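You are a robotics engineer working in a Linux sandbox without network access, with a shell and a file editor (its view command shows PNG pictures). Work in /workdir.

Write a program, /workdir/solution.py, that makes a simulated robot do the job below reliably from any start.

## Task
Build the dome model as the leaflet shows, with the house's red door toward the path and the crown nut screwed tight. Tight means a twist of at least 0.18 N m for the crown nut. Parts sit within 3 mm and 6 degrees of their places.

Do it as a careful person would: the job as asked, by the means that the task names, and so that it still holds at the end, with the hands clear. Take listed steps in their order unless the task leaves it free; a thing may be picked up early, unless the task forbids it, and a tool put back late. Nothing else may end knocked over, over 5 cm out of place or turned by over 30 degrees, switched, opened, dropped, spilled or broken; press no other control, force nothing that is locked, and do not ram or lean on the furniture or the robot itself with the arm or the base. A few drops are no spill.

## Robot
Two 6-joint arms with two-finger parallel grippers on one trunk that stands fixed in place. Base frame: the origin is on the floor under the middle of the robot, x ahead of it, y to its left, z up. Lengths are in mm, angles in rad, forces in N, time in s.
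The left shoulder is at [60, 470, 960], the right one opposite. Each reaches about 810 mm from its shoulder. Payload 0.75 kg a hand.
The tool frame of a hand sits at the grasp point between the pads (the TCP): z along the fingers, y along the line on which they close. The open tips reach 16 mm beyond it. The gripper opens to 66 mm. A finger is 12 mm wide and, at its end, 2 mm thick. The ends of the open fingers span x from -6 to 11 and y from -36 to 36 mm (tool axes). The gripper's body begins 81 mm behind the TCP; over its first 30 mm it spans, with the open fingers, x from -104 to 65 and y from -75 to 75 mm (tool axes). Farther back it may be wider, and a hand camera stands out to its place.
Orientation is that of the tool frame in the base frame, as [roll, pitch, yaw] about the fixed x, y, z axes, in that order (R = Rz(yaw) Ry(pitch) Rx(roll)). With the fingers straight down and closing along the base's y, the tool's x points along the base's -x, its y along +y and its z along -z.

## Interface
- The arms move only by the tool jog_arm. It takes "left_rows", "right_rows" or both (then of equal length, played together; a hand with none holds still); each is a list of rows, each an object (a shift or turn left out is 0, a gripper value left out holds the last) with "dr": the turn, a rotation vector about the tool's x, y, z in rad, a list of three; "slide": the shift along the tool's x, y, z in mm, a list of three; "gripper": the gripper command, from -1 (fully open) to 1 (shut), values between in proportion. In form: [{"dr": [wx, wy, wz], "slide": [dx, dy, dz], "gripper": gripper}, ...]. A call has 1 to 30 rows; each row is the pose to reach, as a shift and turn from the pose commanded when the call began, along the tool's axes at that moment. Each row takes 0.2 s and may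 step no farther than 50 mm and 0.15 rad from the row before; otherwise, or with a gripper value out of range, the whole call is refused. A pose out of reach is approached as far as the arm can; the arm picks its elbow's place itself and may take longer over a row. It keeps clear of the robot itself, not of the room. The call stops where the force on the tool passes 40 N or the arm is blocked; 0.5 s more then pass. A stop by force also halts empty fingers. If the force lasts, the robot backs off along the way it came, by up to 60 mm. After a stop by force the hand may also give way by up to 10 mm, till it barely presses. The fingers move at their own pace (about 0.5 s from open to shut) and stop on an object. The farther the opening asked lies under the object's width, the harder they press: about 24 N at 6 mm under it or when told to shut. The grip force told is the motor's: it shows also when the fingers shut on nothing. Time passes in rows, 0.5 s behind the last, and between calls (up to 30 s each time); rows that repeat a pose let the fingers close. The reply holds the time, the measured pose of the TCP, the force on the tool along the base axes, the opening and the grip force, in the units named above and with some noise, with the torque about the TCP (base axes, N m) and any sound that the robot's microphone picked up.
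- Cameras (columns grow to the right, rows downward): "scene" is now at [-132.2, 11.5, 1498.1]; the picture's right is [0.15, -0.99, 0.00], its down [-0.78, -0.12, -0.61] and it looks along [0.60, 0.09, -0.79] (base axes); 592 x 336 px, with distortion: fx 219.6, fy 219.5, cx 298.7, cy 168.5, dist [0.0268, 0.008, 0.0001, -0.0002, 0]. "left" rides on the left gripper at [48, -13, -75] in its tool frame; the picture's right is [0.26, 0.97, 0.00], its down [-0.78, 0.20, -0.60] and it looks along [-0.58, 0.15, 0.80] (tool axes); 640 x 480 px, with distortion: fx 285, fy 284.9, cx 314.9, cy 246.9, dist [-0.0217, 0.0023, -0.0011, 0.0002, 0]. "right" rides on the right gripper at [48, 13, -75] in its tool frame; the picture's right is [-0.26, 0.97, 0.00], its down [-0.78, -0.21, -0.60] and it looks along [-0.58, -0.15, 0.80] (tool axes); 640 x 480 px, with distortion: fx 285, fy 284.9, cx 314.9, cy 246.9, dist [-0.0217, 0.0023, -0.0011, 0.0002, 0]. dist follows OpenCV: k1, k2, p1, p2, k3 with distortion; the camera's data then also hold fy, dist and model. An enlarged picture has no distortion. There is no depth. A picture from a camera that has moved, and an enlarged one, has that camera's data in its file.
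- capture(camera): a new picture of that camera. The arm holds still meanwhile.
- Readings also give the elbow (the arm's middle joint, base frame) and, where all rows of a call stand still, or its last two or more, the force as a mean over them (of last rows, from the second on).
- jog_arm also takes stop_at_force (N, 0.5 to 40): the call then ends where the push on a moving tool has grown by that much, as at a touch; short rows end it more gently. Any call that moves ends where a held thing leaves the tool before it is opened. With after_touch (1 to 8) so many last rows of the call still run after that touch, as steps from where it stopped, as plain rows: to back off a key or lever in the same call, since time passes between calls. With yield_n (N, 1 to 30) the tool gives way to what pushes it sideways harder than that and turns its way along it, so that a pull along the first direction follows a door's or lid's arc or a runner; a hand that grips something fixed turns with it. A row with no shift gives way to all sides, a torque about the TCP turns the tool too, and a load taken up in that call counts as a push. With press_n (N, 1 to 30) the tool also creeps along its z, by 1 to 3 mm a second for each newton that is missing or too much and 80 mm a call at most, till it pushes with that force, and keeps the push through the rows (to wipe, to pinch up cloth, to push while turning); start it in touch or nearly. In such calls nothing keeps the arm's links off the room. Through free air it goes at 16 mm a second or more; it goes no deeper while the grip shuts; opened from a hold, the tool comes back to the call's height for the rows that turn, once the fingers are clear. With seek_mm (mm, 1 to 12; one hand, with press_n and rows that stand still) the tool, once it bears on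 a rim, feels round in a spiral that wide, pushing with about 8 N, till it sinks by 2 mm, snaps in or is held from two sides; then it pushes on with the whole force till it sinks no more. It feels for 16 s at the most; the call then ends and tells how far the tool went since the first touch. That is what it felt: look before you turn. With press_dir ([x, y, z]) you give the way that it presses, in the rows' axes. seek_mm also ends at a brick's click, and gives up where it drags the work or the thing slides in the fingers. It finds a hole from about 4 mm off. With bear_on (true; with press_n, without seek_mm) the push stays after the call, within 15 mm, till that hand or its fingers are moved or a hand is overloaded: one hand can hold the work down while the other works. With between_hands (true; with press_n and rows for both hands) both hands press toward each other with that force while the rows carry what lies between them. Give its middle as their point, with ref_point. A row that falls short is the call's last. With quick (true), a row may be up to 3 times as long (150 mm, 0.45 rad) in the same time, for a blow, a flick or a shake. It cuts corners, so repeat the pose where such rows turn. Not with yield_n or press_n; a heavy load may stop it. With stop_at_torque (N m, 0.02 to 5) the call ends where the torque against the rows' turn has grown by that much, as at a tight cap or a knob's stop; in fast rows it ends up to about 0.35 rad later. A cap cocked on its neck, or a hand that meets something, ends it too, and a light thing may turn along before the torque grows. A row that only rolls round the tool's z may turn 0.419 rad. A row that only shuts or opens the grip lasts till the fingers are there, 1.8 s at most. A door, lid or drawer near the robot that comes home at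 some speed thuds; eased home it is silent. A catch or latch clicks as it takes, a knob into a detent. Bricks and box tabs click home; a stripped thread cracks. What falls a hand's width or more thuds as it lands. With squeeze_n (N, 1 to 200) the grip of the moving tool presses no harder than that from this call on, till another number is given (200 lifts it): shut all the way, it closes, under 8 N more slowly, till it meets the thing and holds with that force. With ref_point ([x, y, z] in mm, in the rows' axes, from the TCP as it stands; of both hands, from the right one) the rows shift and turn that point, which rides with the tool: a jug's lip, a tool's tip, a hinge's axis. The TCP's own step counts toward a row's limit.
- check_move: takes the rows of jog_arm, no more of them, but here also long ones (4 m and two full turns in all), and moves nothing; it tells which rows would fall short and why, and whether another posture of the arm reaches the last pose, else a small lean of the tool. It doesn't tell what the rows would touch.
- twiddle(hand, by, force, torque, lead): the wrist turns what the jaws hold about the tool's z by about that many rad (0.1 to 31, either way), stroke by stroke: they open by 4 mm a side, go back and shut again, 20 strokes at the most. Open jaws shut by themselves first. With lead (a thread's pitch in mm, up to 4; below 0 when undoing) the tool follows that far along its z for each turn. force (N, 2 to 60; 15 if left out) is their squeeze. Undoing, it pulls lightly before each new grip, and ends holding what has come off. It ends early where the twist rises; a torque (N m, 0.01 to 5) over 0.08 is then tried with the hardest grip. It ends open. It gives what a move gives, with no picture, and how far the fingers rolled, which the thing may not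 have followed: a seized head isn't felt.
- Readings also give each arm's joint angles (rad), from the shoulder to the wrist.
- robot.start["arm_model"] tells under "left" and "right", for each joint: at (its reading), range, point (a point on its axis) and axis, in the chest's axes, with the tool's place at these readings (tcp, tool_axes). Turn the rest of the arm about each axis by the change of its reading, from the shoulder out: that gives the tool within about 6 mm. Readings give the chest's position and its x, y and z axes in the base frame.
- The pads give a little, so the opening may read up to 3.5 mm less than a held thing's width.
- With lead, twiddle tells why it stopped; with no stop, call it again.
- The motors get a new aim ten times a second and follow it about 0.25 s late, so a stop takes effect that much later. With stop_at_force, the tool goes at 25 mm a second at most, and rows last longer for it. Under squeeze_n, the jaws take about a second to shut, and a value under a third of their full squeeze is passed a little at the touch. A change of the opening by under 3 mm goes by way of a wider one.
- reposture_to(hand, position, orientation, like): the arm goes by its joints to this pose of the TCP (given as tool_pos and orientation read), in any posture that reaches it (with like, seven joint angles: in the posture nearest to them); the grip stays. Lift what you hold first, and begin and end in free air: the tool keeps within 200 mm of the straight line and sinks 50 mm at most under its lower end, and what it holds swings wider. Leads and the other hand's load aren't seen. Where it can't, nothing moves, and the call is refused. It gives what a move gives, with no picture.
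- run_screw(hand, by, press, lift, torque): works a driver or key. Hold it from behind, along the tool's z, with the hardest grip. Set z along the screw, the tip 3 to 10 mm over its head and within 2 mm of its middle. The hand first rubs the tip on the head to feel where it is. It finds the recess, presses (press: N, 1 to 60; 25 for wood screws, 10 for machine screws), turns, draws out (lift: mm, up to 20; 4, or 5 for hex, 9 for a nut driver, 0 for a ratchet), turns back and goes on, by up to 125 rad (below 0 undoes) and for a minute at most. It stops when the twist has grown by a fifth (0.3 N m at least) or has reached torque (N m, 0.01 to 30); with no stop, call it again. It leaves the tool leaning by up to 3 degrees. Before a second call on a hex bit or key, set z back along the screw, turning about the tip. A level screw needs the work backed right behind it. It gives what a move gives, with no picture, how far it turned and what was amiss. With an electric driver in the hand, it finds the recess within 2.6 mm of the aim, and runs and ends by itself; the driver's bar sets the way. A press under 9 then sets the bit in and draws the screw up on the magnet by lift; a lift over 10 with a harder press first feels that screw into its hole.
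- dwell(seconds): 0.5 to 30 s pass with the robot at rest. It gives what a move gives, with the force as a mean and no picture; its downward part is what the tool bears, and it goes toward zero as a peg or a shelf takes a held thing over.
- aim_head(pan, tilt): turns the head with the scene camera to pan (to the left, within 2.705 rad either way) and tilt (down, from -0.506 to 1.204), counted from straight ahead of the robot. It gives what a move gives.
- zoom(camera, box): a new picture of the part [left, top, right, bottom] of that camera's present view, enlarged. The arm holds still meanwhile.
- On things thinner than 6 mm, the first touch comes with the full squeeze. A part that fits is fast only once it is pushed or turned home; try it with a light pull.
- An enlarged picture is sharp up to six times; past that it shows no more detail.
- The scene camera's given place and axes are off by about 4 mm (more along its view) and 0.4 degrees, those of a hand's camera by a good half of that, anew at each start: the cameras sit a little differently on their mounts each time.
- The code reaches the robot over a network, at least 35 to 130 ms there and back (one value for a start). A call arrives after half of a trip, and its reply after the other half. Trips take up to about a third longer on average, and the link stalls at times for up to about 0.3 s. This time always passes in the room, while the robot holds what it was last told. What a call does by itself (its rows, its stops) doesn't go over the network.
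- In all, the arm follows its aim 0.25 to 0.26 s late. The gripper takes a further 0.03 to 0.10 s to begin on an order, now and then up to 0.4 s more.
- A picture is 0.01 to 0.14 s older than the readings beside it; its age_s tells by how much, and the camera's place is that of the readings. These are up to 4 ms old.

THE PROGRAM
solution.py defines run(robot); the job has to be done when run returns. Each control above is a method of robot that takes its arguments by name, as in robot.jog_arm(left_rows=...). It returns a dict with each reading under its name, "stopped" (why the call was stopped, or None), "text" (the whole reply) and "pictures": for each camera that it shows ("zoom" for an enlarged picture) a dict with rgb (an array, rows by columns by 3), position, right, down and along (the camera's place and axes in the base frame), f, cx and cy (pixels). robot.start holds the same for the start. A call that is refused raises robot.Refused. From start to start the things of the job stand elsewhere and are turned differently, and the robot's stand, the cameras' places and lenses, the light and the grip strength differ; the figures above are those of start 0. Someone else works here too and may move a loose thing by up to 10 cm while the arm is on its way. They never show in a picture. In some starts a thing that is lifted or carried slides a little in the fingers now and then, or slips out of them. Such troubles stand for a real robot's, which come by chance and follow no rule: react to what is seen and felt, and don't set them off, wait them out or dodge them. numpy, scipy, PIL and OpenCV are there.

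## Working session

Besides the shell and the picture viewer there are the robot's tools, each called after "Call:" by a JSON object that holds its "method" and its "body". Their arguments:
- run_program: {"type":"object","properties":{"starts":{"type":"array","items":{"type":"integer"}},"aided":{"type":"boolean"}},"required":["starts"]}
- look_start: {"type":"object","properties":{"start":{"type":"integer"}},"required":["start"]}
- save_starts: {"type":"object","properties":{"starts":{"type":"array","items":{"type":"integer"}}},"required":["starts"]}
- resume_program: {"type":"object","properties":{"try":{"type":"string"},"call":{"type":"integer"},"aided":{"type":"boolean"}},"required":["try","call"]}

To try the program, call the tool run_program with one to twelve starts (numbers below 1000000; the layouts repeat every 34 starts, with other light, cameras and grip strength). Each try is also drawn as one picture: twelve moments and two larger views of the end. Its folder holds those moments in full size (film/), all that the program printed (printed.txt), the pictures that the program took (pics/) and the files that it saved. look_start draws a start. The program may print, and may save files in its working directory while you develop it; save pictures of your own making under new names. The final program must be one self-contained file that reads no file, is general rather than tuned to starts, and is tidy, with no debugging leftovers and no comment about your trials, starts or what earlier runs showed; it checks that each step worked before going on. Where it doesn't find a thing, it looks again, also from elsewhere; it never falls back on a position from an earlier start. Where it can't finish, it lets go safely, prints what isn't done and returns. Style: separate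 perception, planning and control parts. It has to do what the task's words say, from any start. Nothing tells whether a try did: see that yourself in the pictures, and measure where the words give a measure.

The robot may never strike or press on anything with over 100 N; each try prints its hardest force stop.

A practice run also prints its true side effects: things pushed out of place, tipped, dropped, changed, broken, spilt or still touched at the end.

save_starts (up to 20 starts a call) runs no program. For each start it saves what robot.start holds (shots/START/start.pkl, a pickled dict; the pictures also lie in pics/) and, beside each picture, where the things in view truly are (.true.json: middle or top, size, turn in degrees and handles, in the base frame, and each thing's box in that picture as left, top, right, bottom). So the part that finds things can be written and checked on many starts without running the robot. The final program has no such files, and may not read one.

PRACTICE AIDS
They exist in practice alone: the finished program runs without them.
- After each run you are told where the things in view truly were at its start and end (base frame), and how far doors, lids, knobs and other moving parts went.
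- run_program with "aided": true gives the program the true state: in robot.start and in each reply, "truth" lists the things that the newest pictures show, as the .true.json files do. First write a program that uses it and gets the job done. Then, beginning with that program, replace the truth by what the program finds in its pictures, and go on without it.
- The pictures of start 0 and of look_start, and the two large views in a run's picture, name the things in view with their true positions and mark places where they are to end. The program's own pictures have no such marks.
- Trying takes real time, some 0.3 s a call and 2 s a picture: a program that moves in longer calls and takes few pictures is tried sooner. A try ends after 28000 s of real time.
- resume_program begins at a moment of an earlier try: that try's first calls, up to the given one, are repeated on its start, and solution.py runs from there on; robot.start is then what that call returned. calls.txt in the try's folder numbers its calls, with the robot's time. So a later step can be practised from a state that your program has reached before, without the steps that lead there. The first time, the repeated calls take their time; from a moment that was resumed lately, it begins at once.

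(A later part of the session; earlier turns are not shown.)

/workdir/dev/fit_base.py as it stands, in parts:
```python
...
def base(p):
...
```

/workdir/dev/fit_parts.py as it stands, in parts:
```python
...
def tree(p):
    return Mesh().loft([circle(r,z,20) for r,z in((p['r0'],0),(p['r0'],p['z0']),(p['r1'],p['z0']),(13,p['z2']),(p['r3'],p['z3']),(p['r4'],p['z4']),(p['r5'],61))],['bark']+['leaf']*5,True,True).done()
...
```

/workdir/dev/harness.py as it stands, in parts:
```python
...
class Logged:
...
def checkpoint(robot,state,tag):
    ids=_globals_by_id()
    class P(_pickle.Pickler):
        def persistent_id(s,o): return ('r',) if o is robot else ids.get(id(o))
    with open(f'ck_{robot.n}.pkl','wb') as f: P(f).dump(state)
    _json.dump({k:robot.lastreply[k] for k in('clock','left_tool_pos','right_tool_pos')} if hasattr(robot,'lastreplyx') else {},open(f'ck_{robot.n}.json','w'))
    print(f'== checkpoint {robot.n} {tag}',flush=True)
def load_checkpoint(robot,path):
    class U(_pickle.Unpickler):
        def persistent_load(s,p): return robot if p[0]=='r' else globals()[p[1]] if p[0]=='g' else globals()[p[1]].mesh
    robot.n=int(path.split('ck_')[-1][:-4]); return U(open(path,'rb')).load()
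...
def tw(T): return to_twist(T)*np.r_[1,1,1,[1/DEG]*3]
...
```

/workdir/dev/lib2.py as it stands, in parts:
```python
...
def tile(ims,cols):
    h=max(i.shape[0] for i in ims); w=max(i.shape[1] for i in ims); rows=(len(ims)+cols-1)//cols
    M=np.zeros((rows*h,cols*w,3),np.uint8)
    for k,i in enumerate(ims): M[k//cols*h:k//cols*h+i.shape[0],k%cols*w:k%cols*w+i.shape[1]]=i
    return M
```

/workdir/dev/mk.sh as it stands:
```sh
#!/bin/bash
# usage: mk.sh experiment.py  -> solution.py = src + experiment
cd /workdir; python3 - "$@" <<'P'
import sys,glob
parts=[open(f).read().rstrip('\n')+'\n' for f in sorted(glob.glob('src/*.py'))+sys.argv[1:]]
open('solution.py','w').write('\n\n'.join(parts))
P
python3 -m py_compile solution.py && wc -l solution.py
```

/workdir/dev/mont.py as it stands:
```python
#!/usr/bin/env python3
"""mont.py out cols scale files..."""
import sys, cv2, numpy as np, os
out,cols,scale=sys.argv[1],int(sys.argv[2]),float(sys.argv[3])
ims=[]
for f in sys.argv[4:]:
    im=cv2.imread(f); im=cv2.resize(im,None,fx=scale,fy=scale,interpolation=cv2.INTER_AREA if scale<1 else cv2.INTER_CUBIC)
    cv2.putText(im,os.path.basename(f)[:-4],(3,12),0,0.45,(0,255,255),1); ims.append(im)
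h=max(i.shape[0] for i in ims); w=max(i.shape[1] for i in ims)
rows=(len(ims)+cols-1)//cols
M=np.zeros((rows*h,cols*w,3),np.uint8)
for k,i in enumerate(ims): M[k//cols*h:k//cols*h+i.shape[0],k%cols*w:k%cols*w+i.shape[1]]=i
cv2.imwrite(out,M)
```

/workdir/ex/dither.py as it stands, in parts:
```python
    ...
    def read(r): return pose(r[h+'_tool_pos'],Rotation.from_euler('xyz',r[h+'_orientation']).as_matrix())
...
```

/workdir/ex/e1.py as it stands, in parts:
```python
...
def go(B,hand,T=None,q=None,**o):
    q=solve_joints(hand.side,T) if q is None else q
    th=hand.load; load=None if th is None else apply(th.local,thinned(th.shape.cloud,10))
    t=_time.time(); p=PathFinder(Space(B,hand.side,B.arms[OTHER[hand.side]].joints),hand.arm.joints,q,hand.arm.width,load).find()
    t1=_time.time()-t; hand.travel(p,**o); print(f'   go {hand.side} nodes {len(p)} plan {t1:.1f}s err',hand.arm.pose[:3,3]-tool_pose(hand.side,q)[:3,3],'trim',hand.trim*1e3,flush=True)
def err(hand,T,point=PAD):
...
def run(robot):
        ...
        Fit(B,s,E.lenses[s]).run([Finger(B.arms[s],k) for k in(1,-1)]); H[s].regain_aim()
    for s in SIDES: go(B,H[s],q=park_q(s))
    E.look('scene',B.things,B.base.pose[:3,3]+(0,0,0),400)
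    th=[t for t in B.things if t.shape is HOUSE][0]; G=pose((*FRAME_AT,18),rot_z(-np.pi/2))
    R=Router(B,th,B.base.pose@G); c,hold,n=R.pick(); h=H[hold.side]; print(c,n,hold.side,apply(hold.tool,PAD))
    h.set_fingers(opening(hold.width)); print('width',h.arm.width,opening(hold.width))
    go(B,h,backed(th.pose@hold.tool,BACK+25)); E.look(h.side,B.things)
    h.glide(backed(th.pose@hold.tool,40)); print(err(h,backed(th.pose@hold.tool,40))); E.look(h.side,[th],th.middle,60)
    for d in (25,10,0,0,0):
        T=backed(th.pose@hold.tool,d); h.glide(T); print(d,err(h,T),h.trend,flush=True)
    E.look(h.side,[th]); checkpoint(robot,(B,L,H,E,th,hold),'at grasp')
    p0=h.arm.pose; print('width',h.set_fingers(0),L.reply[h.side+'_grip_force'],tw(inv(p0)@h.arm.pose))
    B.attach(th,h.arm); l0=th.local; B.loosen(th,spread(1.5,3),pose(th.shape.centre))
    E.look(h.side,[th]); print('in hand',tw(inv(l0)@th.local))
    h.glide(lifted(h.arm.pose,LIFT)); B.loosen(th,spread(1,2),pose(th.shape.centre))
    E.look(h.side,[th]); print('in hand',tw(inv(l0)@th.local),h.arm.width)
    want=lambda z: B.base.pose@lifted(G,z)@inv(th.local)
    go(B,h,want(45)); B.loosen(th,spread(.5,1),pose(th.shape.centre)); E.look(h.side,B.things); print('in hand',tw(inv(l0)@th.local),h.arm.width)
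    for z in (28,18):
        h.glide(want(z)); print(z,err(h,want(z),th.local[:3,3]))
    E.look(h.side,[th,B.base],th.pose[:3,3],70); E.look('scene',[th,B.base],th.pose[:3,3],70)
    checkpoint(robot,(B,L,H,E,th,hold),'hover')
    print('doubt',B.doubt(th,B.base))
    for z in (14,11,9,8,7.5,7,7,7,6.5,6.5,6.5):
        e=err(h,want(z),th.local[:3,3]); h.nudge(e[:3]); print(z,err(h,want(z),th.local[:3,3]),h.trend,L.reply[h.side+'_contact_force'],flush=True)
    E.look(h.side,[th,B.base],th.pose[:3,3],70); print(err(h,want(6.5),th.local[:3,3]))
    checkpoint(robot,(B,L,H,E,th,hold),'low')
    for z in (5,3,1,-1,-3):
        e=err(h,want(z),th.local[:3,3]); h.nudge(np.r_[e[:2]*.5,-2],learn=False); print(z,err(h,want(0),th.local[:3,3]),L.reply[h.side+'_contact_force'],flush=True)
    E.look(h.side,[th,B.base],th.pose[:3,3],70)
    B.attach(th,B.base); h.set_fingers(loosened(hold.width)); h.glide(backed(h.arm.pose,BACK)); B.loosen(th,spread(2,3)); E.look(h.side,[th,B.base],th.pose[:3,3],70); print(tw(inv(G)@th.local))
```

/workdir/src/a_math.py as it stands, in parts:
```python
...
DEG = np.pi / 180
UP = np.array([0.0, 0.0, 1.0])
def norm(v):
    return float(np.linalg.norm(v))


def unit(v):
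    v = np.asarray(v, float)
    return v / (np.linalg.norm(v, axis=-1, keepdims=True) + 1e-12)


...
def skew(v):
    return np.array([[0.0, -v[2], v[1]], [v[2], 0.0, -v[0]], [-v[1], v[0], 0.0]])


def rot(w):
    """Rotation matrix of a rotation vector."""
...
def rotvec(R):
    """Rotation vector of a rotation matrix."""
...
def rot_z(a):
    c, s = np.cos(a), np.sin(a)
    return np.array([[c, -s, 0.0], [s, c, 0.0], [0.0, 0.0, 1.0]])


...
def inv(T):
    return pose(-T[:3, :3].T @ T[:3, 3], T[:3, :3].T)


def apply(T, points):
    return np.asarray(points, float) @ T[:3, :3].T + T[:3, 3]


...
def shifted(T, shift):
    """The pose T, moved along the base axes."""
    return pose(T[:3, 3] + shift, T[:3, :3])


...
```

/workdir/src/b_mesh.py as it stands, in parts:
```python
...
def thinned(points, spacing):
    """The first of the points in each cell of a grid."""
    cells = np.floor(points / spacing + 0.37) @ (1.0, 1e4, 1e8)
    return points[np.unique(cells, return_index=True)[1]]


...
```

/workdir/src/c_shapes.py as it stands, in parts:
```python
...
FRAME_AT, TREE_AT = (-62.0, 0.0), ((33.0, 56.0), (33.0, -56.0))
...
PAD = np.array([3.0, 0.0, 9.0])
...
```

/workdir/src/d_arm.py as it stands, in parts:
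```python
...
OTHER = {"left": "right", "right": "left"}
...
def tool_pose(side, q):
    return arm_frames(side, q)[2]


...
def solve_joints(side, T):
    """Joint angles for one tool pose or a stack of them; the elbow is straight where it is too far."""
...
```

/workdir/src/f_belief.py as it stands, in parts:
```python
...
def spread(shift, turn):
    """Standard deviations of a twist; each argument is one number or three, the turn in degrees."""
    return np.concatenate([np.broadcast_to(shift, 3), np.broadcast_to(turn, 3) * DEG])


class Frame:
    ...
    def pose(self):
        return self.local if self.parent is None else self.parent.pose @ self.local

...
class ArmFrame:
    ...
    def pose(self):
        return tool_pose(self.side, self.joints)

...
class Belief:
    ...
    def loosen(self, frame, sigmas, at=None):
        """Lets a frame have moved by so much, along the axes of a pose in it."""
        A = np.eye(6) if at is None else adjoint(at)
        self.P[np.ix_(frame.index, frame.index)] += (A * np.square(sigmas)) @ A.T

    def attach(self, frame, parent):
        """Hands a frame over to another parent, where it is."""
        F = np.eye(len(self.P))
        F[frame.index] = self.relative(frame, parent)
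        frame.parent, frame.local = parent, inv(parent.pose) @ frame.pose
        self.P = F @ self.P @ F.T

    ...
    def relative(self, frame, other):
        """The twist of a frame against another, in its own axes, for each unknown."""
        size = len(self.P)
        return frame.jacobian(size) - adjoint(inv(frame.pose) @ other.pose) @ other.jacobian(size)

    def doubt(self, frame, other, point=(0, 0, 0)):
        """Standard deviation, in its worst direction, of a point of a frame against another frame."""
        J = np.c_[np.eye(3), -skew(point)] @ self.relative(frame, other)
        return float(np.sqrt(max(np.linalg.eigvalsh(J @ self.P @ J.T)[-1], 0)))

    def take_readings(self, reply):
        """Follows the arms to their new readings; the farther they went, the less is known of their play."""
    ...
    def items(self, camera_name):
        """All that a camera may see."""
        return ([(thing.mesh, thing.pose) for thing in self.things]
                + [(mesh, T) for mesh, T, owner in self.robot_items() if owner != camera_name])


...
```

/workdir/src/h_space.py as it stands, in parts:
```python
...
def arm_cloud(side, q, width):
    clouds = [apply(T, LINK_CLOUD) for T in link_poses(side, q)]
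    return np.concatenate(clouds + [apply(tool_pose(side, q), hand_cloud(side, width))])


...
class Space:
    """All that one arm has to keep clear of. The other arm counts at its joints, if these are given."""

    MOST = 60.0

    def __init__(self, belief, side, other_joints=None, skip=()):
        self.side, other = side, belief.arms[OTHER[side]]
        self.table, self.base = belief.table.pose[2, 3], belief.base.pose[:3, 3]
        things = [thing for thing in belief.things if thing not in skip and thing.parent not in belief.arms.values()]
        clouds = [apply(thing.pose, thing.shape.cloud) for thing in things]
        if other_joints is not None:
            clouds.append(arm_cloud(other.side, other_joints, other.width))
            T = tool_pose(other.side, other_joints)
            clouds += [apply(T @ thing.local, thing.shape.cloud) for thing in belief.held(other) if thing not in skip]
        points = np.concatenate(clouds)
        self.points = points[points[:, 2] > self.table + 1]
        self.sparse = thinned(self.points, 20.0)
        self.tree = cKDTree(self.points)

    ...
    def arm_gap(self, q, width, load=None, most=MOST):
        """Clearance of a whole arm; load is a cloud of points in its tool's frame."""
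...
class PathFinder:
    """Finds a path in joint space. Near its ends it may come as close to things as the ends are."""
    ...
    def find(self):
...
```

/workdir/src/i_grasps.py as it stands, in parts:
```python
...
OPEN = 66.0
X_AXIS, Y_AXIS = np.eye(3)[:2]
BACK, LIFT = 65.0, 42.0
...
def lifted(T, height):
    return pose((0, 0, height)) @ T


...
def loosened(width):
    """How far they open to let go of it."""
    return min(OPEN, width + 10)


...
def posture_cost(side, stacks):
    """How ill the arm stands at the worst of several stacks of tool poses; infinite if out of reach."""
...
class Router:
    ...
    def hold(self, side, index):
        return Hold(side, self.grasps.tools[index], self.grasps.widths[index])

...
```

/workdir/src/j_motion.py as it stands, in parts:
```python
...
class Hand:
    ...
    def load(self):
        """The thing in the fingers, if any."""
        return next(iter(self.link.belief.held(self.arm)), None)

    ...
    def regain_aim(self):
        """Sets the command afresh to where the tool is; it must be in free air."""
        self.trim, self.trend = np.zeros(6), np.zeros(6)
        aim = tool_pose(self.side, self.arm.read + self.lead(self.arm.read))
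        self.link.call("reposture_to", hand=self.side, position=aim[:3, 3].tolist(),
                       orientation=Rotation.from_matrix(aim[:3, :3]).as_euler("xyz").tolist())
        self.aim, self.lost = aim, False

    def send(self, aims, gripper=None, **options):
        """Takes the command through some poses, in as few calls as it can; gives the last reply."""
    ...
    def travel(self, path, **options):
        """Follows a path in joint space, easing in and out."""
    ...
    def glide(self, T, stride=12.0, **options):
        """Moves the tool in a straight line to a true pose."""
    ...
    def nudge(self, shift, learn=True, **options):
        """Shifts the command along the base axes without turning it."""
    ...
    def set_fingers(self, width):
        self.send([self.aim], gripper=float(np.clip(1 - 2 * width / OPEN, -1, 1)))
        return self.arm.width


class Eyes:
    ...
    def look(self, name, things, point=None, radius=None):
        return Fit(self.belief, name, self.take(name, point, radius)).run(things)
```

Call:
{"method": "run_program", "body": {"starts": [8]}}

```text
start 8: the program crashed; ended at 24 s after 16 calls; force stops 0; side effects: none; picture: runs/013_start8/film.png
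truly, at the start (base frame, mm): plywood rib middle [495.0, 500.0, 818.0], turned 180.0 degrees; plywood rib middle [495.0, 463.0, 818.0], turned 180.0 degrees; plywood rib middle [495.0, 426.0, 818.0], turned 180.0 degrees; plywood rib middle [495.0, 389.0, 818.0], turned 180.0 degrees; plywood rib middle [495.0, 352.0, 818.0], turned 180.0 degrees; plywood rib middle [495.0, 315.0, 818.0], turned 180.0 degrees; model tree middle [403.0, 308.0, 770.0], turned -65.0 degrees; model tree middle [311.0, 322.0, 779.0], turned -115.0 degrees; dome mast middle [353.0, 566.0, 816.0], turned 150.0 degrees; model house middle [359.0, -291.0, 756.0], turned 33.0 degrees; house roof middle [333.0, -127.0, 753.0], turned 17.0 degrees; pink hoop middle [555.0, -284.0, 746.0], turned 77.0 degrees; crown nut middle [525.0, -104.0, 748.0], turned 13.0 degrees; round turf base middle [420.0, 100.0, 761.0], turned -90.0 degrees; leaflet middle [744.0, 128.0, 873.0], turned -83.0 degrees
truly, at the end (base frame, mm): plywood rib middle [495.0, 500.0, 818.0], turned 180.0 degrees; plywood rib middle [495.0, 463.0, 818.0], turned 180.0 degrees; plywood rib middle [495.0, 426.0, 818.0], turned 180.0 degrees; plywood rib middle [495.0, 389.0, 818.0], turned 180.0 degrees; plywood rib middle [495.0, 352.0, 818.0], turned 180.0 degrees; plywood rib middle [495.0, 315.0, 818.0], turned 180.0 degrees; model tree middle [403.0, 308.0, 770.0], turned -65.0 degrees; model tree middle [311.0, 322.0, 779.0], turned -115.0 degrees; dome mast middle [353.0, 566.0, 816.0], turned 150.0 degrees; model house middle [359.0, -291.0, 756.0], turned 33.0 degrees; house roof middle [333.0, -127.0, 753.0], turned 17.0 degrees; pink hoop middle [555.0, -284.0, 746.0], turned 77.0 degrees; crown nut middle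 [525.0, -104.0, 748.0], turned 13.0 degrees; round turf base middle [420.0, 100.0, 761.0], turned -90.0 degrees; gesso jar middle [800.0, -400.0, 790.0], turned -70.0 degrees
   go left nodes 4 plan 0.0s err [ 0.4  0.2 -0.8] trim [ 0.95 -1.09 -1.48 -1.44  2.58 -3.14]
   go right nodes 4 plan 0.0s err [-0.1  0.4 -1.8] trim [-0.82 -1.79 -3.89 -0.48  1.17  3.1 ]
   [5] look scene: base:0.56/285 rack:0.56/157 hoop:0.70/117 strip:0.64/65 mast:0.60/60 rib:0.55/28 rib:0.58/27 rib:0.62/27 rib:0.57/26 rib:0.58/26 rib:0.65/25 house:0.73/25 roof:0.78/25 tree:0.53/14 nut:0.74/14 cam [-0.11  3.25 -2.37  0.23  0.1  -0.04]
0.4343969445775116 0 right [ 0.  0. 24.]
width 54.0 54.0
   go right nodes 4 plan 0.0s err [ 0.72 -2.47  4.97] trim [ 3.18  9.25 -8.48  2.58 -3.28  3.79]
   [8] look right: hoop:0.63/96 house:0.75/58 roof:0.70/20 cam [-0.89 -0.59  2.57 -0.73  0.24 -1.67]
[-0.19 -1.36  0.54 -0.12 -0.05  0.05]
   [10] look right: house:0.71/141 cam [-0.09 -1.05  0.08 -0.15 -0.07  0.02]
25 [ 0.8  -0.28  0.87 -0.13  0.11  0.09] [-1. -1.  1.  1. -1.  1.]
10 [ 0.04 -0.12 -0.9   0.05  0.02 -0.05] [-1. -1.  1. -1. -1.  1.]
0 [-0.44  0.74  0.38  0.07  0.1  -0.03] [-1.  1.  1. -1. -1.  1.]
0 [ 2.66  1.78  1.27  0.5  -0.77  0.11] [-1.  1.  1.  1.  1.  1.]
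0 [-3.16 -1.85 -0.04 -0.3   0.48  0.2 ] [-1. -1. -1.  1. -1.  1.]
   [16] look right: house:0.66/98 cam [-0.21  0.14 -0.14 -0.02  0.03 -0.01]
Traceback (most recent call last):
  File "solution.py", line 1763, in run
    E.look(h.side,[th]); checkpoint(robot,(B,L,H,E,th,hold),'at grasp')
                         ~~~~~~~~~~^^^^^^^^^^^^^^^^^^^^^^^^^^^^^^^^^^^^
  File "solution.py", line 1704, in checkpoint
    _json.dump({k:robot.lastreply[k] for k in('clock','left_tool_pos','right_tool_pos')} if hasattr(robot,'lastreplyx') else {},open(f'ck_{robot.n}.json','w'))
                  ~~~~~~~~~~~~~~~^^^
TypeError: 'function' object is not subscriptable
```

```bash
cd /workdir && sed -i '/lastreplyx/d' dev/harness.py && sed -i 's/for d in (25,10,0,0,0):/for d in (25,10,0):/' ex/e1.py && dev/mk.sh dev/harness.py ex/e1.py
```

```text
1782 solution.py
```

Call:
{"method": "run_program", "body": {"starts": [8]}}

```text
start 8: the program ran to its end; ended at 52 s after 46 calls; force stops 0; side effects: none; picture: runs/014_start8/film.png
truly, at the start (base frame, mm): plywood rib middle [495.0, 500.0, 818.0], turned 180.0 degrees; plywood rib middle [495.0, 463.0, 818.0], turned 180.0 degrees; plywood rib middle [495.0, 426.0, 818.0], turned 180.0 degrees; plywood rib middle [495.0, 389.0, 818.0], turned 180.0 degrees; plywood rib middle [495.0, 352.0, 818.0], turned 180.0 degrees; plywood rib middle [495.0, 315.0, 818.0], turned 180.0 degrees; model tree middle [403.0, 308.0, 770.0], turned -65.0 degrees; model tree middle [311.0, 322.0, 779.0], turned -115.0 degrees; dome mast middle [353.0, 566.0, 816.0], turned 150.0 degrees; model house middle [359.0, -291.0, 756.0], turned 33.0 degrees; house roof middle [333.0, -127.0, 753.0], turned 17.0 degrees;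 pink hoop middle [555.0, -284.0, 746.0], turned 77.0 degrees; crown nut middle [525.0, -104.0, 748.0], turned 13.0 degrees; round turf base middle [420.0, 100.0, 761.0], turned -90.0 degrees; leaflet middle [744.0, 128.0, 873.0], turned -83.0 degrees
truly, at the end (base frame, mm): plywood rib middle [495.0, 500.0, 818.0], turned 180.0 degrees; plywood rib middle [495.0, 463.0, 818.0], turned 180.0 degrees; plywood rib middle [495.0, 426.0, 818.0], turned 180.0 degrees; plywood rib middle [495.0, 389.0, 818.0], turned 180.0 degrees; plywood rib middle [495.0, 352.0, 818.0], turned 180.0 degrees; plywood rib middle [495.0, 315.0, 818.0], turned 180.0 degrees; model tree middle [403.0, 308.0, 770.0], turned -65.0 degrees; model tree middle [311.0, 322.0, 779.0], turned -115.0 degrees; dome mast middle [353.0, 566.0, 816.0], turned 150.0 degrees; model house middle [358.0, 100.0, 774.0], turned -90.0 degrees; house roof middle [333.0, -127.0, 753.0], turned 17.0 degrees; pink hoop middle [555.0, -284.0, 746.0], turned 77.0 degrees; crown nut middle [525.0, -104.0, 748.0], turned 13.0 degrees; round turf base middle [420.0, 100.0, 761.0], turned -90.0 degrees; leaflet middle [744.0, 128.0, 873.0], turned -83.0 degrees
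.66/100 cam [ 0.42 -0.05  0.9  -0.04  0.02 -0.01]
== checkpoint 14 at grasp
width 33.2 31.0 [ 0.16 -0.56  0.31  0.13  0.41  0.3 ]
   [16] look right: house:0.62/92 cam [ 0.03 -0.5   0.04  0.01  0.01 -0.  ]
in hand [ 0.76 -1.31  0.16  0.02 -0.18  0.01]
   [18] look right: house:0.72/93 cam [ 0.07 -0.46 -0.09 -0.    0.   -0.  ]
in hand [ 0.84 -1.52  0.06 -0.1  -0.27 -0.02] 33.2
   go right nodes 4 plan 0.1s err [-1.92  4.67  7.33] trim [-4.01  9.4  -5.64 -8.59 11.09  5.83]
   [21] look right: base:0.71/331 house:0.68/92 cam [ 0.09 -0.01  2.58 -0.28  0.44 -0.23]
in hand [ 0.62 -1.72  0.19 -0.72  0.07  0.1 ] 33.2
28 [ 2.75  3.64  3.28  0.46 -0.28 -0.12]
18 [-2.23  1.08 -0.32  0.08 -0.09  0.14]
   [24] look right: base:0.69/292 house:0.65/144 cam [ 0.53  0.31  0.63 -0.08 -0.1   0.  ]
   [25] look scene: base:0.65/280 house:0.59/32 cam [ 0.79 -0.76 -0.52 -0.04 -0.05  0.02]
== checkpoint 25 hover
doubt 0.32317056335862027
14 [-3.95 -0.09 -1.65  0.06  0.46  0.28] [-1.  1. -1.  1. -1. -1.] [-1.7, -2.5, 2.3]
11 [-2.8  -1.93 -2.42 -0.27  0.61  0.33] [ 1.  1. -1.  1. -1. -1.] [0.4, -0.2, 2.2]
9 [ 0.65 -0.35  0.9  -0.21  0.61  0.31] [ 1.  1.  1.  1. -1. -1.] [0.1, 0.4, 1.9]
8 [ 0.84 -0.25  0.28 -0.21  0.61  0.43] [ 1.  1.  1.  1. -1. -1.] [1.1, 0.5, 2.7]
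7.5 [ 1.07 -0.34 -0.1  -0.21  0.61  0.2 ] [ 1.  1.  1.  1. -1. -1.] [0.9, 1.7, 2.2]
7 [ 1.26 -0.09  0.68 -0.1   0.6   0.31] [ 1.  1.  1.  1. -1. -1.] [-1.8, -3.5, 1.5]
7 [1.39 0.46 1.49 0.01 0.55 0.27] [ 1.  1.  1.  1. -1. -1.] [-4.9, -6.0, 2.2]
7 [1.45 0.4  1.21 0.12 0.46 0.09] [ 1.  1. -1. -1.  1. -1.] [-4.7, -6.6, 2.6]
6.5 [ 0.23  0.18 -0.3   0.12  0.46  0.2 ] [-1.  1. -1. -1.  1.  1.] [-4.9, -5.5, 2.3]
6.5 [0.28 0.32 0.22 0.22 0.37 0.13] [-1.  1. -1. -1.  1.  1.] [-4.4, -6.1, 2.2]
6.5 [-1.28 -0.35 -0.69  0.11  0.46  0.21] [-1.  1. -1. -1.  1.  1.] [-5.6, -7.0, 2.3]
   [37] look right: base:0.67/300 house:0.61/143 cam [ 0.45  0.27  0.21 -0.07 -0.08  0.  ]
[-1.46  0.03 -0.4   0.12  0.31  0.2 ]
== checkpoint 37 low
5 [-0.95 -0.17 -5.29  0.17  0.22  0.13] [-5.2, -7.0, 3.4]
3 [-0.74 -0.89 -4.59  0.12  0.22  0.01] [-4.4, -5.6, 4.1]
1 [-0.83 -1.15 -4.42  0.02  0.48 -0.17] [-3.3, -6.1, 4.5]
-1 [-0.86 -1.45 -4.34 -0.21  0.4  -0.24] [-2.2, -4.9, 7.3]
-3 [-0.82 -1.83 -4.49 -0.38  0.5  -0.06] [-1.6, -5.7, 9.3]
   [43] look right: base:0.64/302 house:0.55/144 cam [ 0.16  0.84  0.45 -0.08 -0.01 -0.04]
   [46] look right: base:0.64/304 house:0.65/109 cam [ 0.02  0.27  0.24 -0.01 -0.03 -0.05]
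[ 0.55 -0.21  1.37  0.1  -0.35  0.12]
```

```bash
cd /workdir && cat runs/014_start8/printed.txt; ls runs/014_start8
```

```text
   go left nodes 4 plan 0.0s err [ 0.1  0.3 -0.7] trim [ 0.25 -0.39 -1.77 -1.44  2.18 -3.84]
   go right nodes 4 plan 0.0s err [ 0.1 -0.1 -1.6] trim [ 0.42 -4.08 -1.33 -0.28 -0.9   4.36]
   [5] look scene: base:0.56/285 rack:0.56/157 hoop:0.70/117 strip:0.64/65 mast:0.59/60 rib:0.55/28 rib:0.59/27 rib:0.62/27 rib:0.57/26 rib:0.58/26 rib:0.66/25 house:0.73/25 roof:0.78/25 tree:0.51/14 nut:0.74/14 cam [-0.16  3.21 -2.37  0.23  0.1  -0.04]
0.43509628170656395 0 right [ 0.  0. 24.]
width 54.0 54.0
   go right nodes 4 plan 0.0s err [ 1.22 -2.66  4.07] trim [ 5.12  5.24 -5.06  3.23 -3.58  5.72]
   [8] look right: hoop:0.64/101 house:0.74/58 roof:0.67/21 cam [-0.74 -0.62  2.34 -0.74  0.31 -1.7 ]
[ 0.88 -2.02 -0.69 -0.09 -0.22 -0.25]
   [10] look right: house:0.71/141 cam [ 0.01 -0.49  0.25 -0.14 -0.07  0.  ]
25 [ 1.33 -0.32  0.79  0.2   0.25  0.51] [-1. -1.  1.  1. -1.  1.]
10 [-0.08  0.44 -0.37 -0.11  0.06 -0.14] [-1. -1.  1. -1. -1. -1.]
0 [-0.98  0.89  0.5   0.02  0.07 -0.16] [-1.  1.  1. -1. -1.  1.]
   [14] look right: house:0.66/100 cam [ 0.42 -0.05  0.9  -0.04  0.02 -0.01]
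== checkpoint 14 at grasp
width 33.2 31.0 [ 0.16 -0.56  0.31  0.13  0.41  0.3 ]
   [16] look right: house:0.62/92 cam [ 0.03 -0.5   0.04  0.01  0.01 -0.  ]
in hand [ 0.76 -1.31  0.16  0.02 -0.18  0.01]
   [18] look right: house:0.72/93 cam [ 0.07 -0.46 -0.09 -0.    0.   -0.  ]
in hand [ 0.84 -1.52  0.06 -0.1  -0.27 -0.02] 33.2
   go right nodes 4 plan 0.1s err [-1.92  4.67  7.33] trim [-4.01  9.4  -5.64 -8.59 11.09  5.83]
   [21] look right: base:0.71/331 house:0.68/92 cam [ 0.09 -0.01  2.58 -0.28  0.44 -0.23]
in hand [ 0.62 -1.72  0.19 -0.72  0.07  0.1 ] 33.2
28 [ 2.75  3.64  3.28  0.46 -0.28 -0.12]
18 [-2.23  1.08 -0.32  0.08 -0.09  0.14]
   [24] look right: base:0.69/292 house:0.65/144 cam [ 0.53  0.31  0.63 -0.08 -0.1   0.  ]
   [25] look scene: base:0.65/280 house:0.59/32 cam [ 0.79 -0.76 -0.52 -0.04 -0.05  0.02]
== checkpoint 25 hover
doubt 0.32317056335862027
14 [-3.95 -0.09 -1.65  0.06  0.46  0.28] [-1.  1. -1.  1. -1. -1.] [-1.7, -2.5, 2.3]
11 [-2.8  -1.93 -2.42 -0.27  0.61  0.33] [ 1.  1. -1.  1. -1. -1.] [0.4, -0.2, 2.2]
9 [ 0.65 -0.35  0.9  -0.21  0.61  0.31] [ 1.  1.  1.  1. -1. -1.] [0.1, 0.4, 1.9]
8 [ 0.84 -0.25  0.28 -0.21  0.61  0.43] [ 1.  1.  1.  1. -1. -1.] [1.1, 0.5, 2.7]
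7.5 [ 1.07 -0.34 -0.1  -0.21  0.61  0.2 ] [ 1.  1.  1.  1. -1. -1.] [0.9, 1.7, 2.2]
7 [ 1.26 -0.09  0.68 -0.1   0.6   0.31] [ 1.  1.  1.  1. -1. -1.] [-1.8, -3.5, 1.5]
7 [1.39 0.46 1.49 0.01 0.55 0.27] [ 1.  1.  1.  1. -1. -1.] [-4.9, -6.0, 2.2]
7 [1.45 0.4  1.21 0.12 0.46 0.09] [ 1.  1. -1. -1.  1. -1.] [-4.7, -6.6, 2.6]
6.5 [ 0.23  0.18 -0.3   0.12  0.46  0.2 ] [-1.  1. -1. -1.  1.  1.] [-4.9, -5.5, 2.3]
6.5 [0.28 0.32 0.22 0.22 0.37 0.13] [-1.  1. -1. -1.  1.  1.] [-4.4, -6.1, 2.2]
6.5 [-1.28 -0.35 -0.69  0.11  0.46  0.21] [-1.  1. -1. -1.  1.  1.] [-5.6, -7.0, 2.3]
   [37] look right: base:0.67/300 house:0.61/143 cam [ 0.45  0.27  0.21 -0.07 -0.08  0.  ]
[-1.46  0.03 -0.4   0.12  0.31  0.2 ]
== checkpoint 37 low
5 [-0.95 -0.17 -5.29  0.17  0.22  0.13] [-5.2, -7.0, 3.4]
3 [-0.74 -0.89 -4.59  0.12  0.22  0.01] [-4.4, -5.6, 4.1]
1 [-0.83 -1.15 -4.42  0.02  0.48 -0.17] [-3.3, -6.1, 4.5]
-1 [-0.86 -1.45 -4.34 -0.21  0.4  -0.24] [-2.2, -4.9, 7.3]
-3 [-0.82 -1.83 -4.49 -0.38  0.5  -0.06] [-1.6, -5.7, 9.3]
   [43] look right: base:0.64/302 house:0.55/144 cam [ 0.16  0.84  0.45 -0.08 -0.01 -0.04]
   [46] look right: base:0.64/304 house:0.65/109 cam [ 0.02  0.27  0.24 -0.01 -0.03 -0.05]
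[ 0.55 -0.21  1.37  0.1  -0.35  0.12]
calls.pkl
calls.txt
ck_14.pkl
ck_25.pkl
ck_37.pkl
film
film.png
ov_0005.jpg
ov_0008.jpg
ov_0010.jpg
ov_0014.jpg
ov_0016.jpg
ov_0018.jpg
ov_0021.jpg
ov_0024.jpg
ov_0025.jpg
ov_0037.jpg
ov_0043.jpg
ov_0046.jpg
pics
printed.txt
solution.py
```

```bash
cd /workdir/runs/014_start8 && ../../dev/mont.py /tmp/m.png 3 0.9 ov_0008.jpg ov_0010.jpg ov_0016.jpg ov_0021.jpg ov_0024.jpg ov_0025.jpg ov_0037.jpg ov_0043.jpg ov_0046.jpg; python3 -c "
import pickle
f=open('calls.pkl','rb')
try:
  while 1:
    c=pickle.load(f); print(c[0],c[1],round(c[4],2),end=' | ')
except EOFError: pass"
```

```text
1 reposture_to 0.85 | 2 reposture_to 0.66 | 3 jog_arm 2.35 | 4 jog_arm 3.41 | 5 zoom 2.32 | 6 jog_arm 1.03 | 7 jog_arm 3.98 | 8 zoom 1.99 | 9 jog_arm 1.37 | 10 zoom 1.55 | 11 jog_arm 0.95 | 12 jog_arm 0.86 | 13 jog_arm 0.67 | 14 zoom 1.54 | 15 jog_arm 1.74 | 16 zoom 2.16 | 17 jog_arm 1.39 | 18 zoom 1.49 | 19 jog_arm 5.54 | 20 jog_arm 3.41 | 21 zoom 1.81 | 22 jog_arm 1.43 | 23 jog_arm 0.88 | 24 zoom 1.65 | 25 zoom 1.42 | 26 jog_arm 0.86 | 27 jog_arm 1.42 | 28 jog_arm 0.81 | 29 jog_arm 0.67 | 30 jog_arm 0.69 | 31 jog_arm 0.74 | 32 jog_arm 1.06 | 33 jog_arm 0.76 | 34 jog_arm 1.56 | 35 jog_arm 1.0 | 36 jog_arm 1.08 | 37 zoom 1.71 | 38 jog_arm 0.98 | 39 jog_arm 1.59 | 40 jog_arm 1.19 | 41 jog_arm 0.95 | 42 jog_arm 1.84 | 43 zoom 1.56 | 44 jog_arm 1.01 | 45 jog_arm 1.08 | 46 zoom 1.57 | 
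```

View /tmp/m.png

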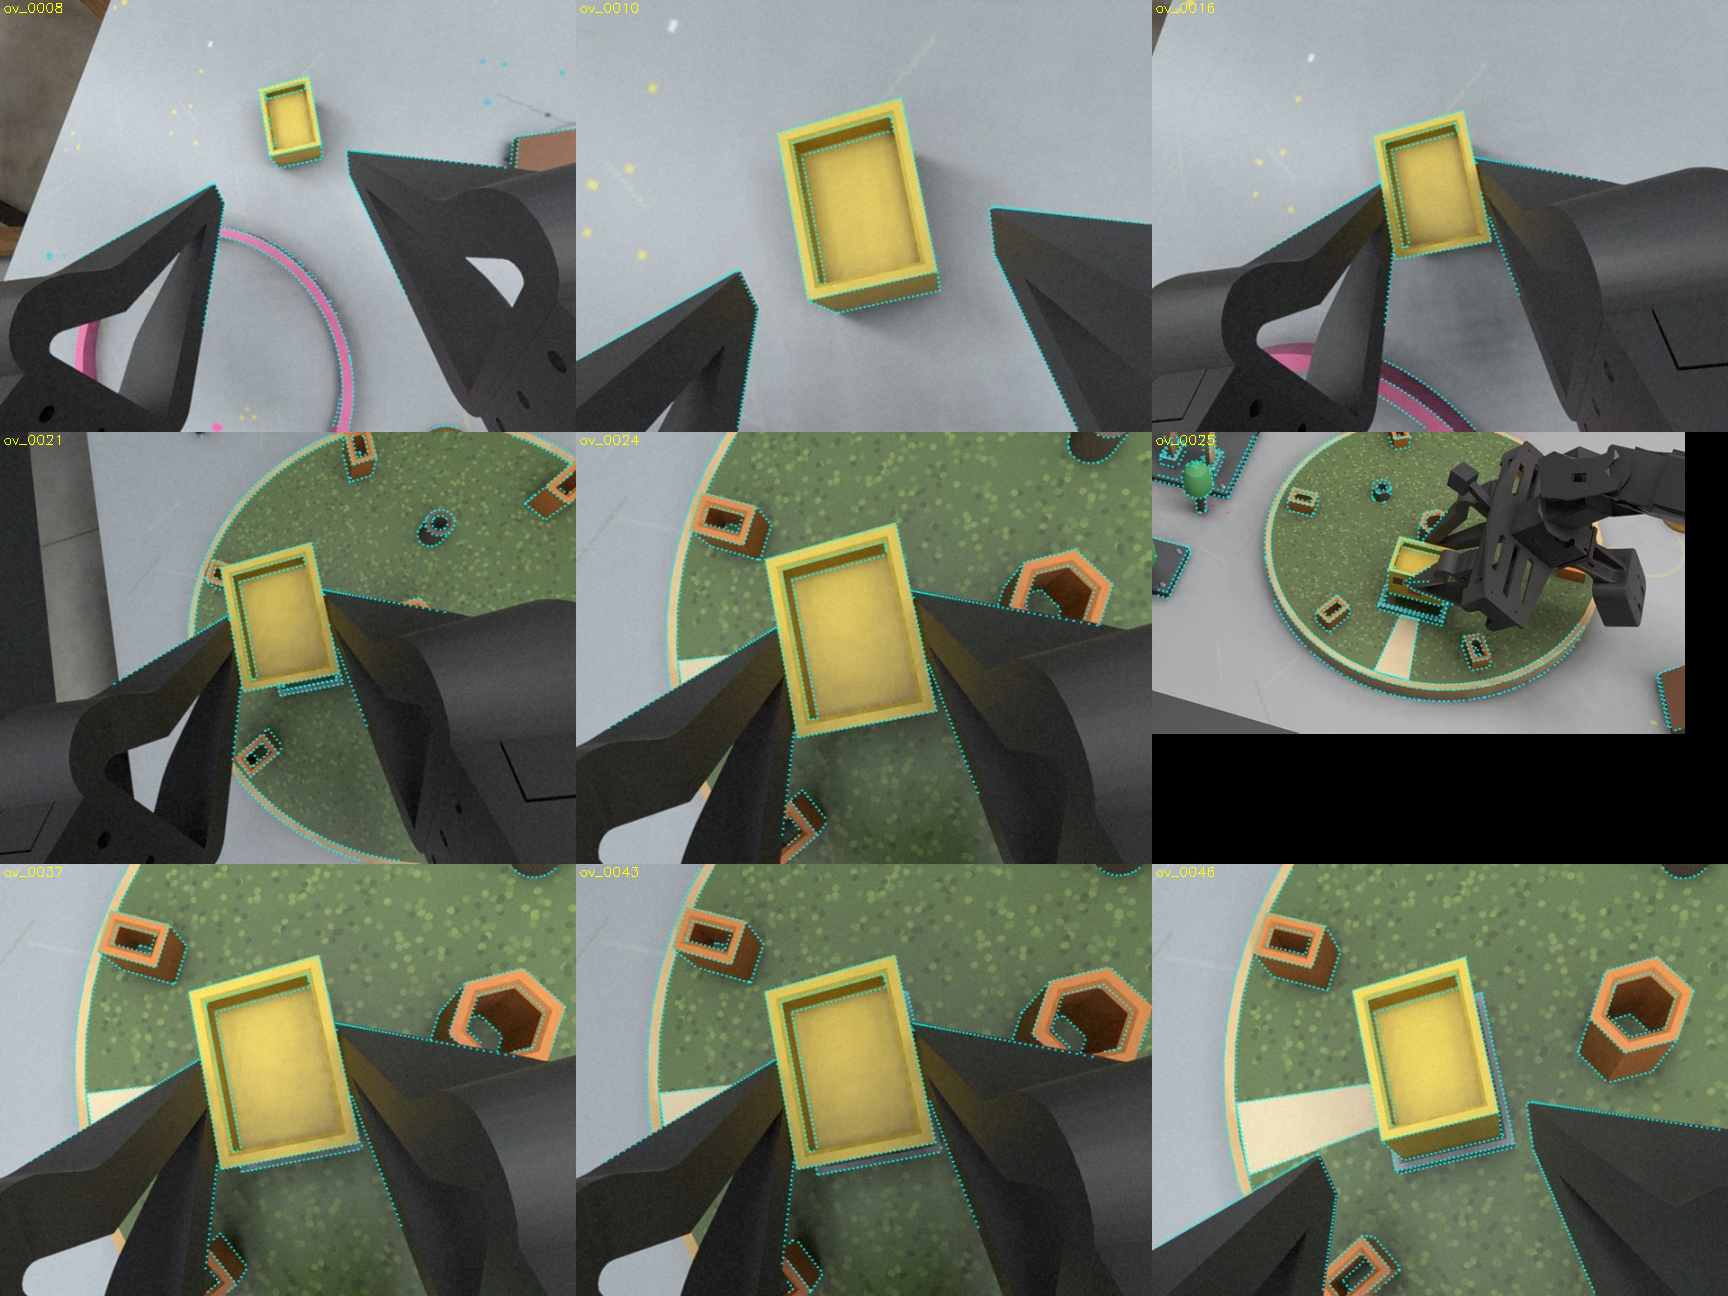

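```bash
cd /workdir/runs/014_start8 && ls film pics | head -60; python3 -c "
import cv2
im=cv2.imread('pics/'+[f for f in sorted(__import__('os').listdir('pics')) if f.endswith('zoom.png')][7]); print(im.shape)
cv2.imwrite('/tmp/m.png',cv2.resize(im[80:240,200:400],None,fx=5,fy=5,interpolation=cv2.INTER_CUBIC))"
```

```text
film:
00_0s.png
01_11s.png
02_11s.png
03_17s.png
04_24s.png
05_31s.png
06_31s.png
07_36s.png
08_42s.png
09_48s.png
10_48s.png
11_52s.png

pics:
000_left.json
000_left.png
000_right.json
000_right.png
000_scene.json
000_scene.png
006_zoom.json
006_zoom.png
010_zoom.json
010_zoom.png
012_zoom.json
012_zoom.png
016_zoom.json
016_zoom.png
019_zoom.json
019_zoom.png
021_zoom.json
021_zoom.png
025_zoom.json
025_zoom.png
028_zoom.json
028_zoom.png
029_zoom.json
029_zoom.png
043_zoom.json
043_zoom.png
050_zoom.json
050_zoom.png
053_zoom.json
053_zoom.png
(480, 640, 3)
```

View /workdir/runs/014_start8/film.png

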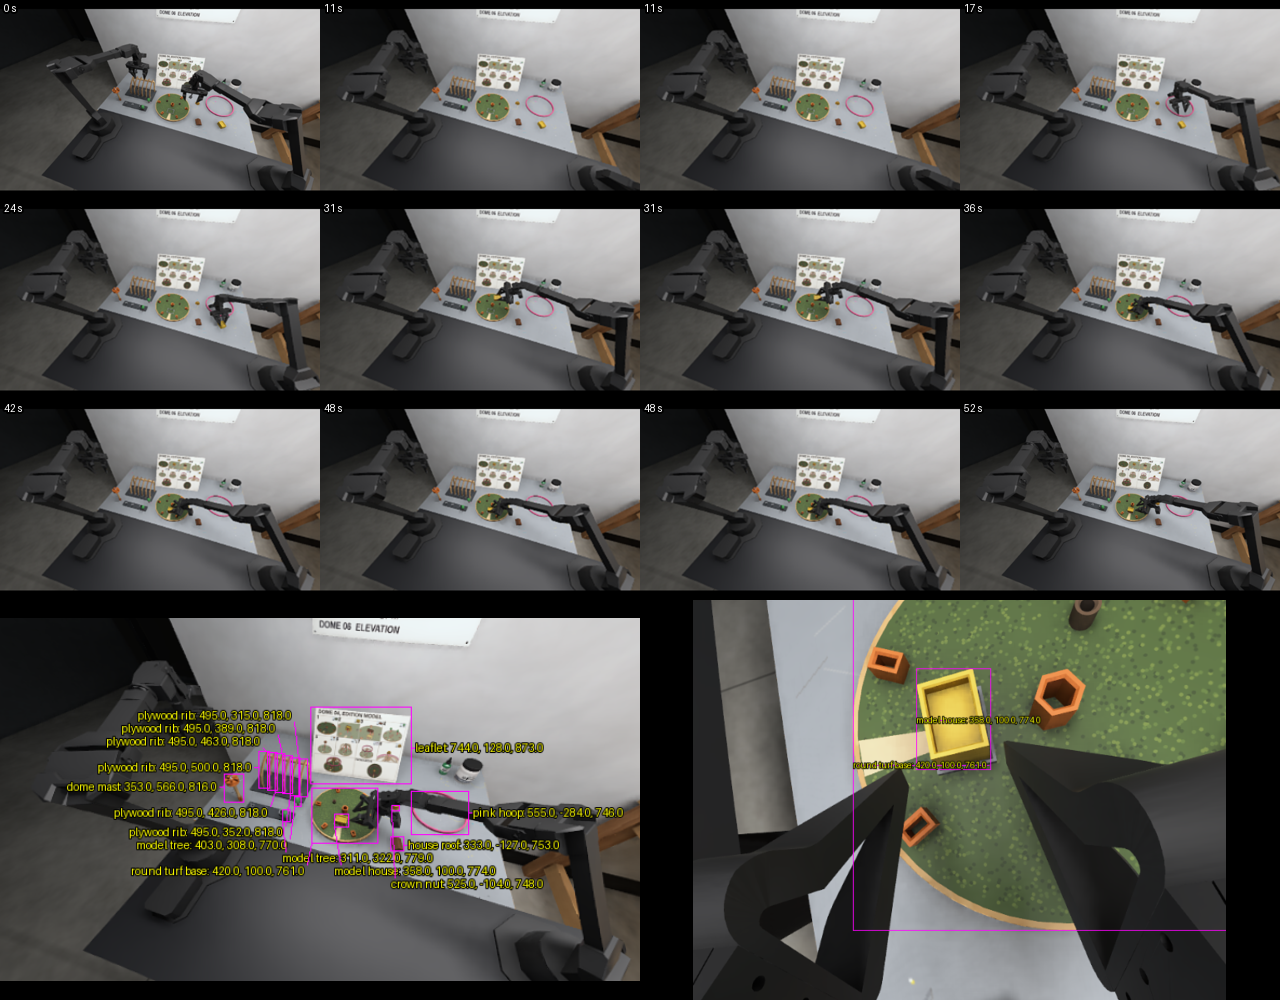

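```bash
cd /workdir && python3 - <<'P'
p='src/h_space.py'; s=open(p).read()
s=s.replace('''The other arm counts at its joints, if these are given."""''','''The other arm counts at each of the postures given for it."""''')
s=s.replace("other_joints=None, skip=()","postures=(), skip=()")
s=s.replace('''        if other_joints is not None:
            clouds.append(arm_cloud(other.side, other_joints, other.width))
            T = tool_pose(other.side, other_joints)
''','''        for q in postures:
            clouds.append(arm_cloud(other.side, q, other.width))
            T = tool_pose(other.side, q)
''')
open(p,'w').write(s)
p='src/f_belief.py'; s=open(p).read()
s=s.replace('''    def doubt(self, frame, other, point=(0, 0, 0)):
        """Standard deviation, in its worst direction, of a point of a frame against another frame."""
        J = np.c_[np.eye(3), -skew(point)] @ self.relative(frame, other)
        return float(np.sqrt(max(np.linalg.eigvalsh(J @ self.P @ J.T)[-1], 0)))
''','''    def covariance(self, frame, other, point=(0, 0, 0)):
        """Covariance, along the base axes, of a point of a frame against another frame."""
        J = frame.pose[:3, :3] @ np.c_[np.eye(3), -skew(point)] @ self.relative(frame, other)
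        return J @ self.P @ J.T

    def doubt(self, frame, other, point=(0, 0, 0)):
        """Its standard deviation in the worst direction."""
        return float(np.sqrt(max(np.linalg.eigvalsh(self.covariance(frame, other, point))[-1], 0)))
''')
open(p,'w').write(s)
P
cat > src/i_views.py <<'EOF'
# =============================================================================
# Planning: where to look from
# =============================================================================

def rest_joints(side):
    """A posture beside the table, out of the scene camera's way."""
    sign = 1 if side == "left" else -1
    return solve_joints(side, pose((300, sign * 560, 1090), rot_z(sign * 0.35) @ np.diag([-1.0, 1.0, -1.0])))


def unhidden(space, eyes, targets):
    """For each eye, the share of the targets that nothing hides."""
    rays = eyes[:, None] - targets
    steps = np.concatenate([np.arange(9, 60, 4), np.arange(60, 300, 9)])[:, None]
    points = targets[:, None] + unit(rays)[:, :, None] * np.minimum(steps, np.linalg.norm(rays, axis=2)[..., None, None])
    gaps = space.tree.query(points, distance_upper_bound=14)[0]
    return (gaps > np.clip(steps[:, 0] / 7, 2.6, 13)).all(2).mean(1)


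def viewpoints(belief, space, targets, preference, elevations=(20, 33, 46, 60)):
    """Postures from which a hand's camera sees some points, the best first.

    preference gives the cost of each direction from the points toward the camera.
    """
    middle, side = targets.mean(0), space.side
    turns, rises, distances = np.array(list(itertools.product(np.arange(0, 360, 15) * DEG, np.array(elevations) * DEG,
                                                               (180, 240, 320)))).T
    outward = np.c_[np.cos(turns) * np.cos(rises), np.sin(turns) * np.cos(rises), np.sin(rises)]
    eyes = middle + outward * distances[:, None]
    right = unit(np.cross(UP, outward))
    cameras = np.tile(np.eye(4), (len(eyes), 1, 1))
    cameras[:, :3] = np.stack([right, np.cross(-outward, right), -outward, eyes], -1)
    aims = np.array([pose(R=rot_z(roll) @ rot(X_AXIS * -0.25)) for roll in np.arange(0, 360, 45) * DEG])
    tools = cameras[:, None] @ aims @ inv(belief.cameras[side].local)
    costs = posture_cost(side, [tools])
    reached = np.isfinite(costs).any(1)
    shares = np.zeros(len(eyes))
    shares[reached] = unhidden(space, eyes[reached], targets)
    costs += (distances / 350 + preference(outward) + np.where(shares > 0, 2.5 * (1 - shares), np.inf))[:, None]
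    joints = solve_joints(side, tools)
    costs += 0.06 * np.abs(joints - belief.arms[side].joints).sum(-1)
    for i in np.argsort(costs, axis=None)[:min(np.isfinite(costs).sum(), 400)]:
        q = joints.reshape(-1, 6)[i]
        if space.arm_gap(q, OPEN, most=42) > 40:
            yield q
EOF
cat > ex/common.py <<'EOF'
def go(B,hand,T=None,q=None,**o):
    if hand.lost: hand.regain_aim()
    q=solve_joints(hand.side,T) if q is None else q
    th=hand.load; load=None if th is None else apply(th.local,thinned(th.shape.cloud,10))
    t=_time.time(); p=PathFinder(Space(B,hand.side,[B.arms[OTHER[hand.side]].joints]),hand.arm.joints,q,hand.arm.width,load).find()
    t1=_time.time()-t; hand.travel(p,**o); print(f'   go {hand.side} nodes {len(p)} plan {t1:.1f}s err',hand.arm.pose[:3,3]-tool_pose(hand.side,q)[:3,3],'trim',hand.trim*1e3,flush=True)
def err(hand,T,point=PAD):
    return np.r_[apply(T,point)-apply(hand.arm.pose,point),rotvec(T[:3,:3]@hand.arm.pose[:3,:3].T)/DEG]
def watch(B,H,side,targets,pref,**k):
    sp=Space(B,side,[B.arms[OTHER[side]].joints]); q=next(viewpoints(B,sp,np.atleast_2d(targets),pref,**k))
    go(B,H[side],q=q,gripper=-1)
def seek(h,n=8,mm=3):
    t=h.link.reply['clock']; p=h.arm.pose
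    r=h.send([h.aim]*2,press_n=n,seek_mm=mm,press_dir=list(-h.aim[2,:3])); h.aim=tool_pose(h.side,h.arm.read); h.lost=True
    print('seek',round(r['clock']-t,1),'s',h.arm.pose[:3,3]-p[:3,3],{k:v for k,v in r.items() if not k.startswith(('left','right','chest','head','text','pict','clock'))},r[h.side+'_contact_force'],flush=True)
    return r
EOF
cat > ex/e2.py <<'EOF'
def run(robot):
    robot=Logged(robot); B,L,H,E,th,hold=load_checkpoint(robot,'/workdir/runs/014_start8/ck_25.pkl'); h=H[hold.side]; B.take_readings(robot.start)
    G=pose((*FRAME_AT,18),rot_z(-np.pi/2)); want=lambda z,d=(0,0,0): B.base.pose@shifted(lifted(G,z),d)@inv(th.local)
    watch(B,H,'left',apply(B.base.pose@G,[(0,-17,14),(23,0,14)]),lambda d: 2*(d@np.array([1,-0.6,0.3])))
    E.look('left',B.things); E.look('left',[th,B.base],th.pose[:3,3],50)
    for d in ((2.5,1.5,0),(-2,-2.5,0),(0,0,0)):
        h.glide(want(9,d)); print(d,err(h,want(0),th.local[:3,3])); r=seek(h); print(err(h,want(0),th.local[:3,3]))
        if d[0]==2.5: print(r['text'])
        l0=th.local; B.loosen(th,spread(1,3),pose(th.shape.centre)); E.look('left',[th,B.base],th.pose[:3,3],50); print('slid',tw(inv(l0)@th.local),'off',tw(inv(B.base.pose@G)@th.pose))
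        if d[0]: h.nudge((0,0,22),learn=False); h.nudge((0,0,12),learn=False); h.regain_aim()
    B.attach(th,B.base); h.set_fingers(loosened(hold.width)); h.nudge(-h.arm.pose[:3,2]*BACK,learn=False); go(B,h,q=rest_joints(h.side)); B.loosen(th,spread(2,3))
    E.look('left',[th,B.base],th.pose[:3,3],45); print(tw(inv(G)@th.local)); E.look('scene',[th,B.base],th.pose[:3,3],45)
    checkpoint(robot,(B,L,H,E),'house done')
    for d in ((-1,-1,0),(0,1,0),(1,0,0)):
        watch(B,H,'left',apply(B.base.pose@G,[(0,0,40)]),lambda u: -3*(u@unit(d))); E.look('left',[th,B.base],th.pose[:3,3],55)
EOF
dev/mk.sh dev/harness.py ex/common.py ex/e2.py
```

```text
1823 solution.py
```

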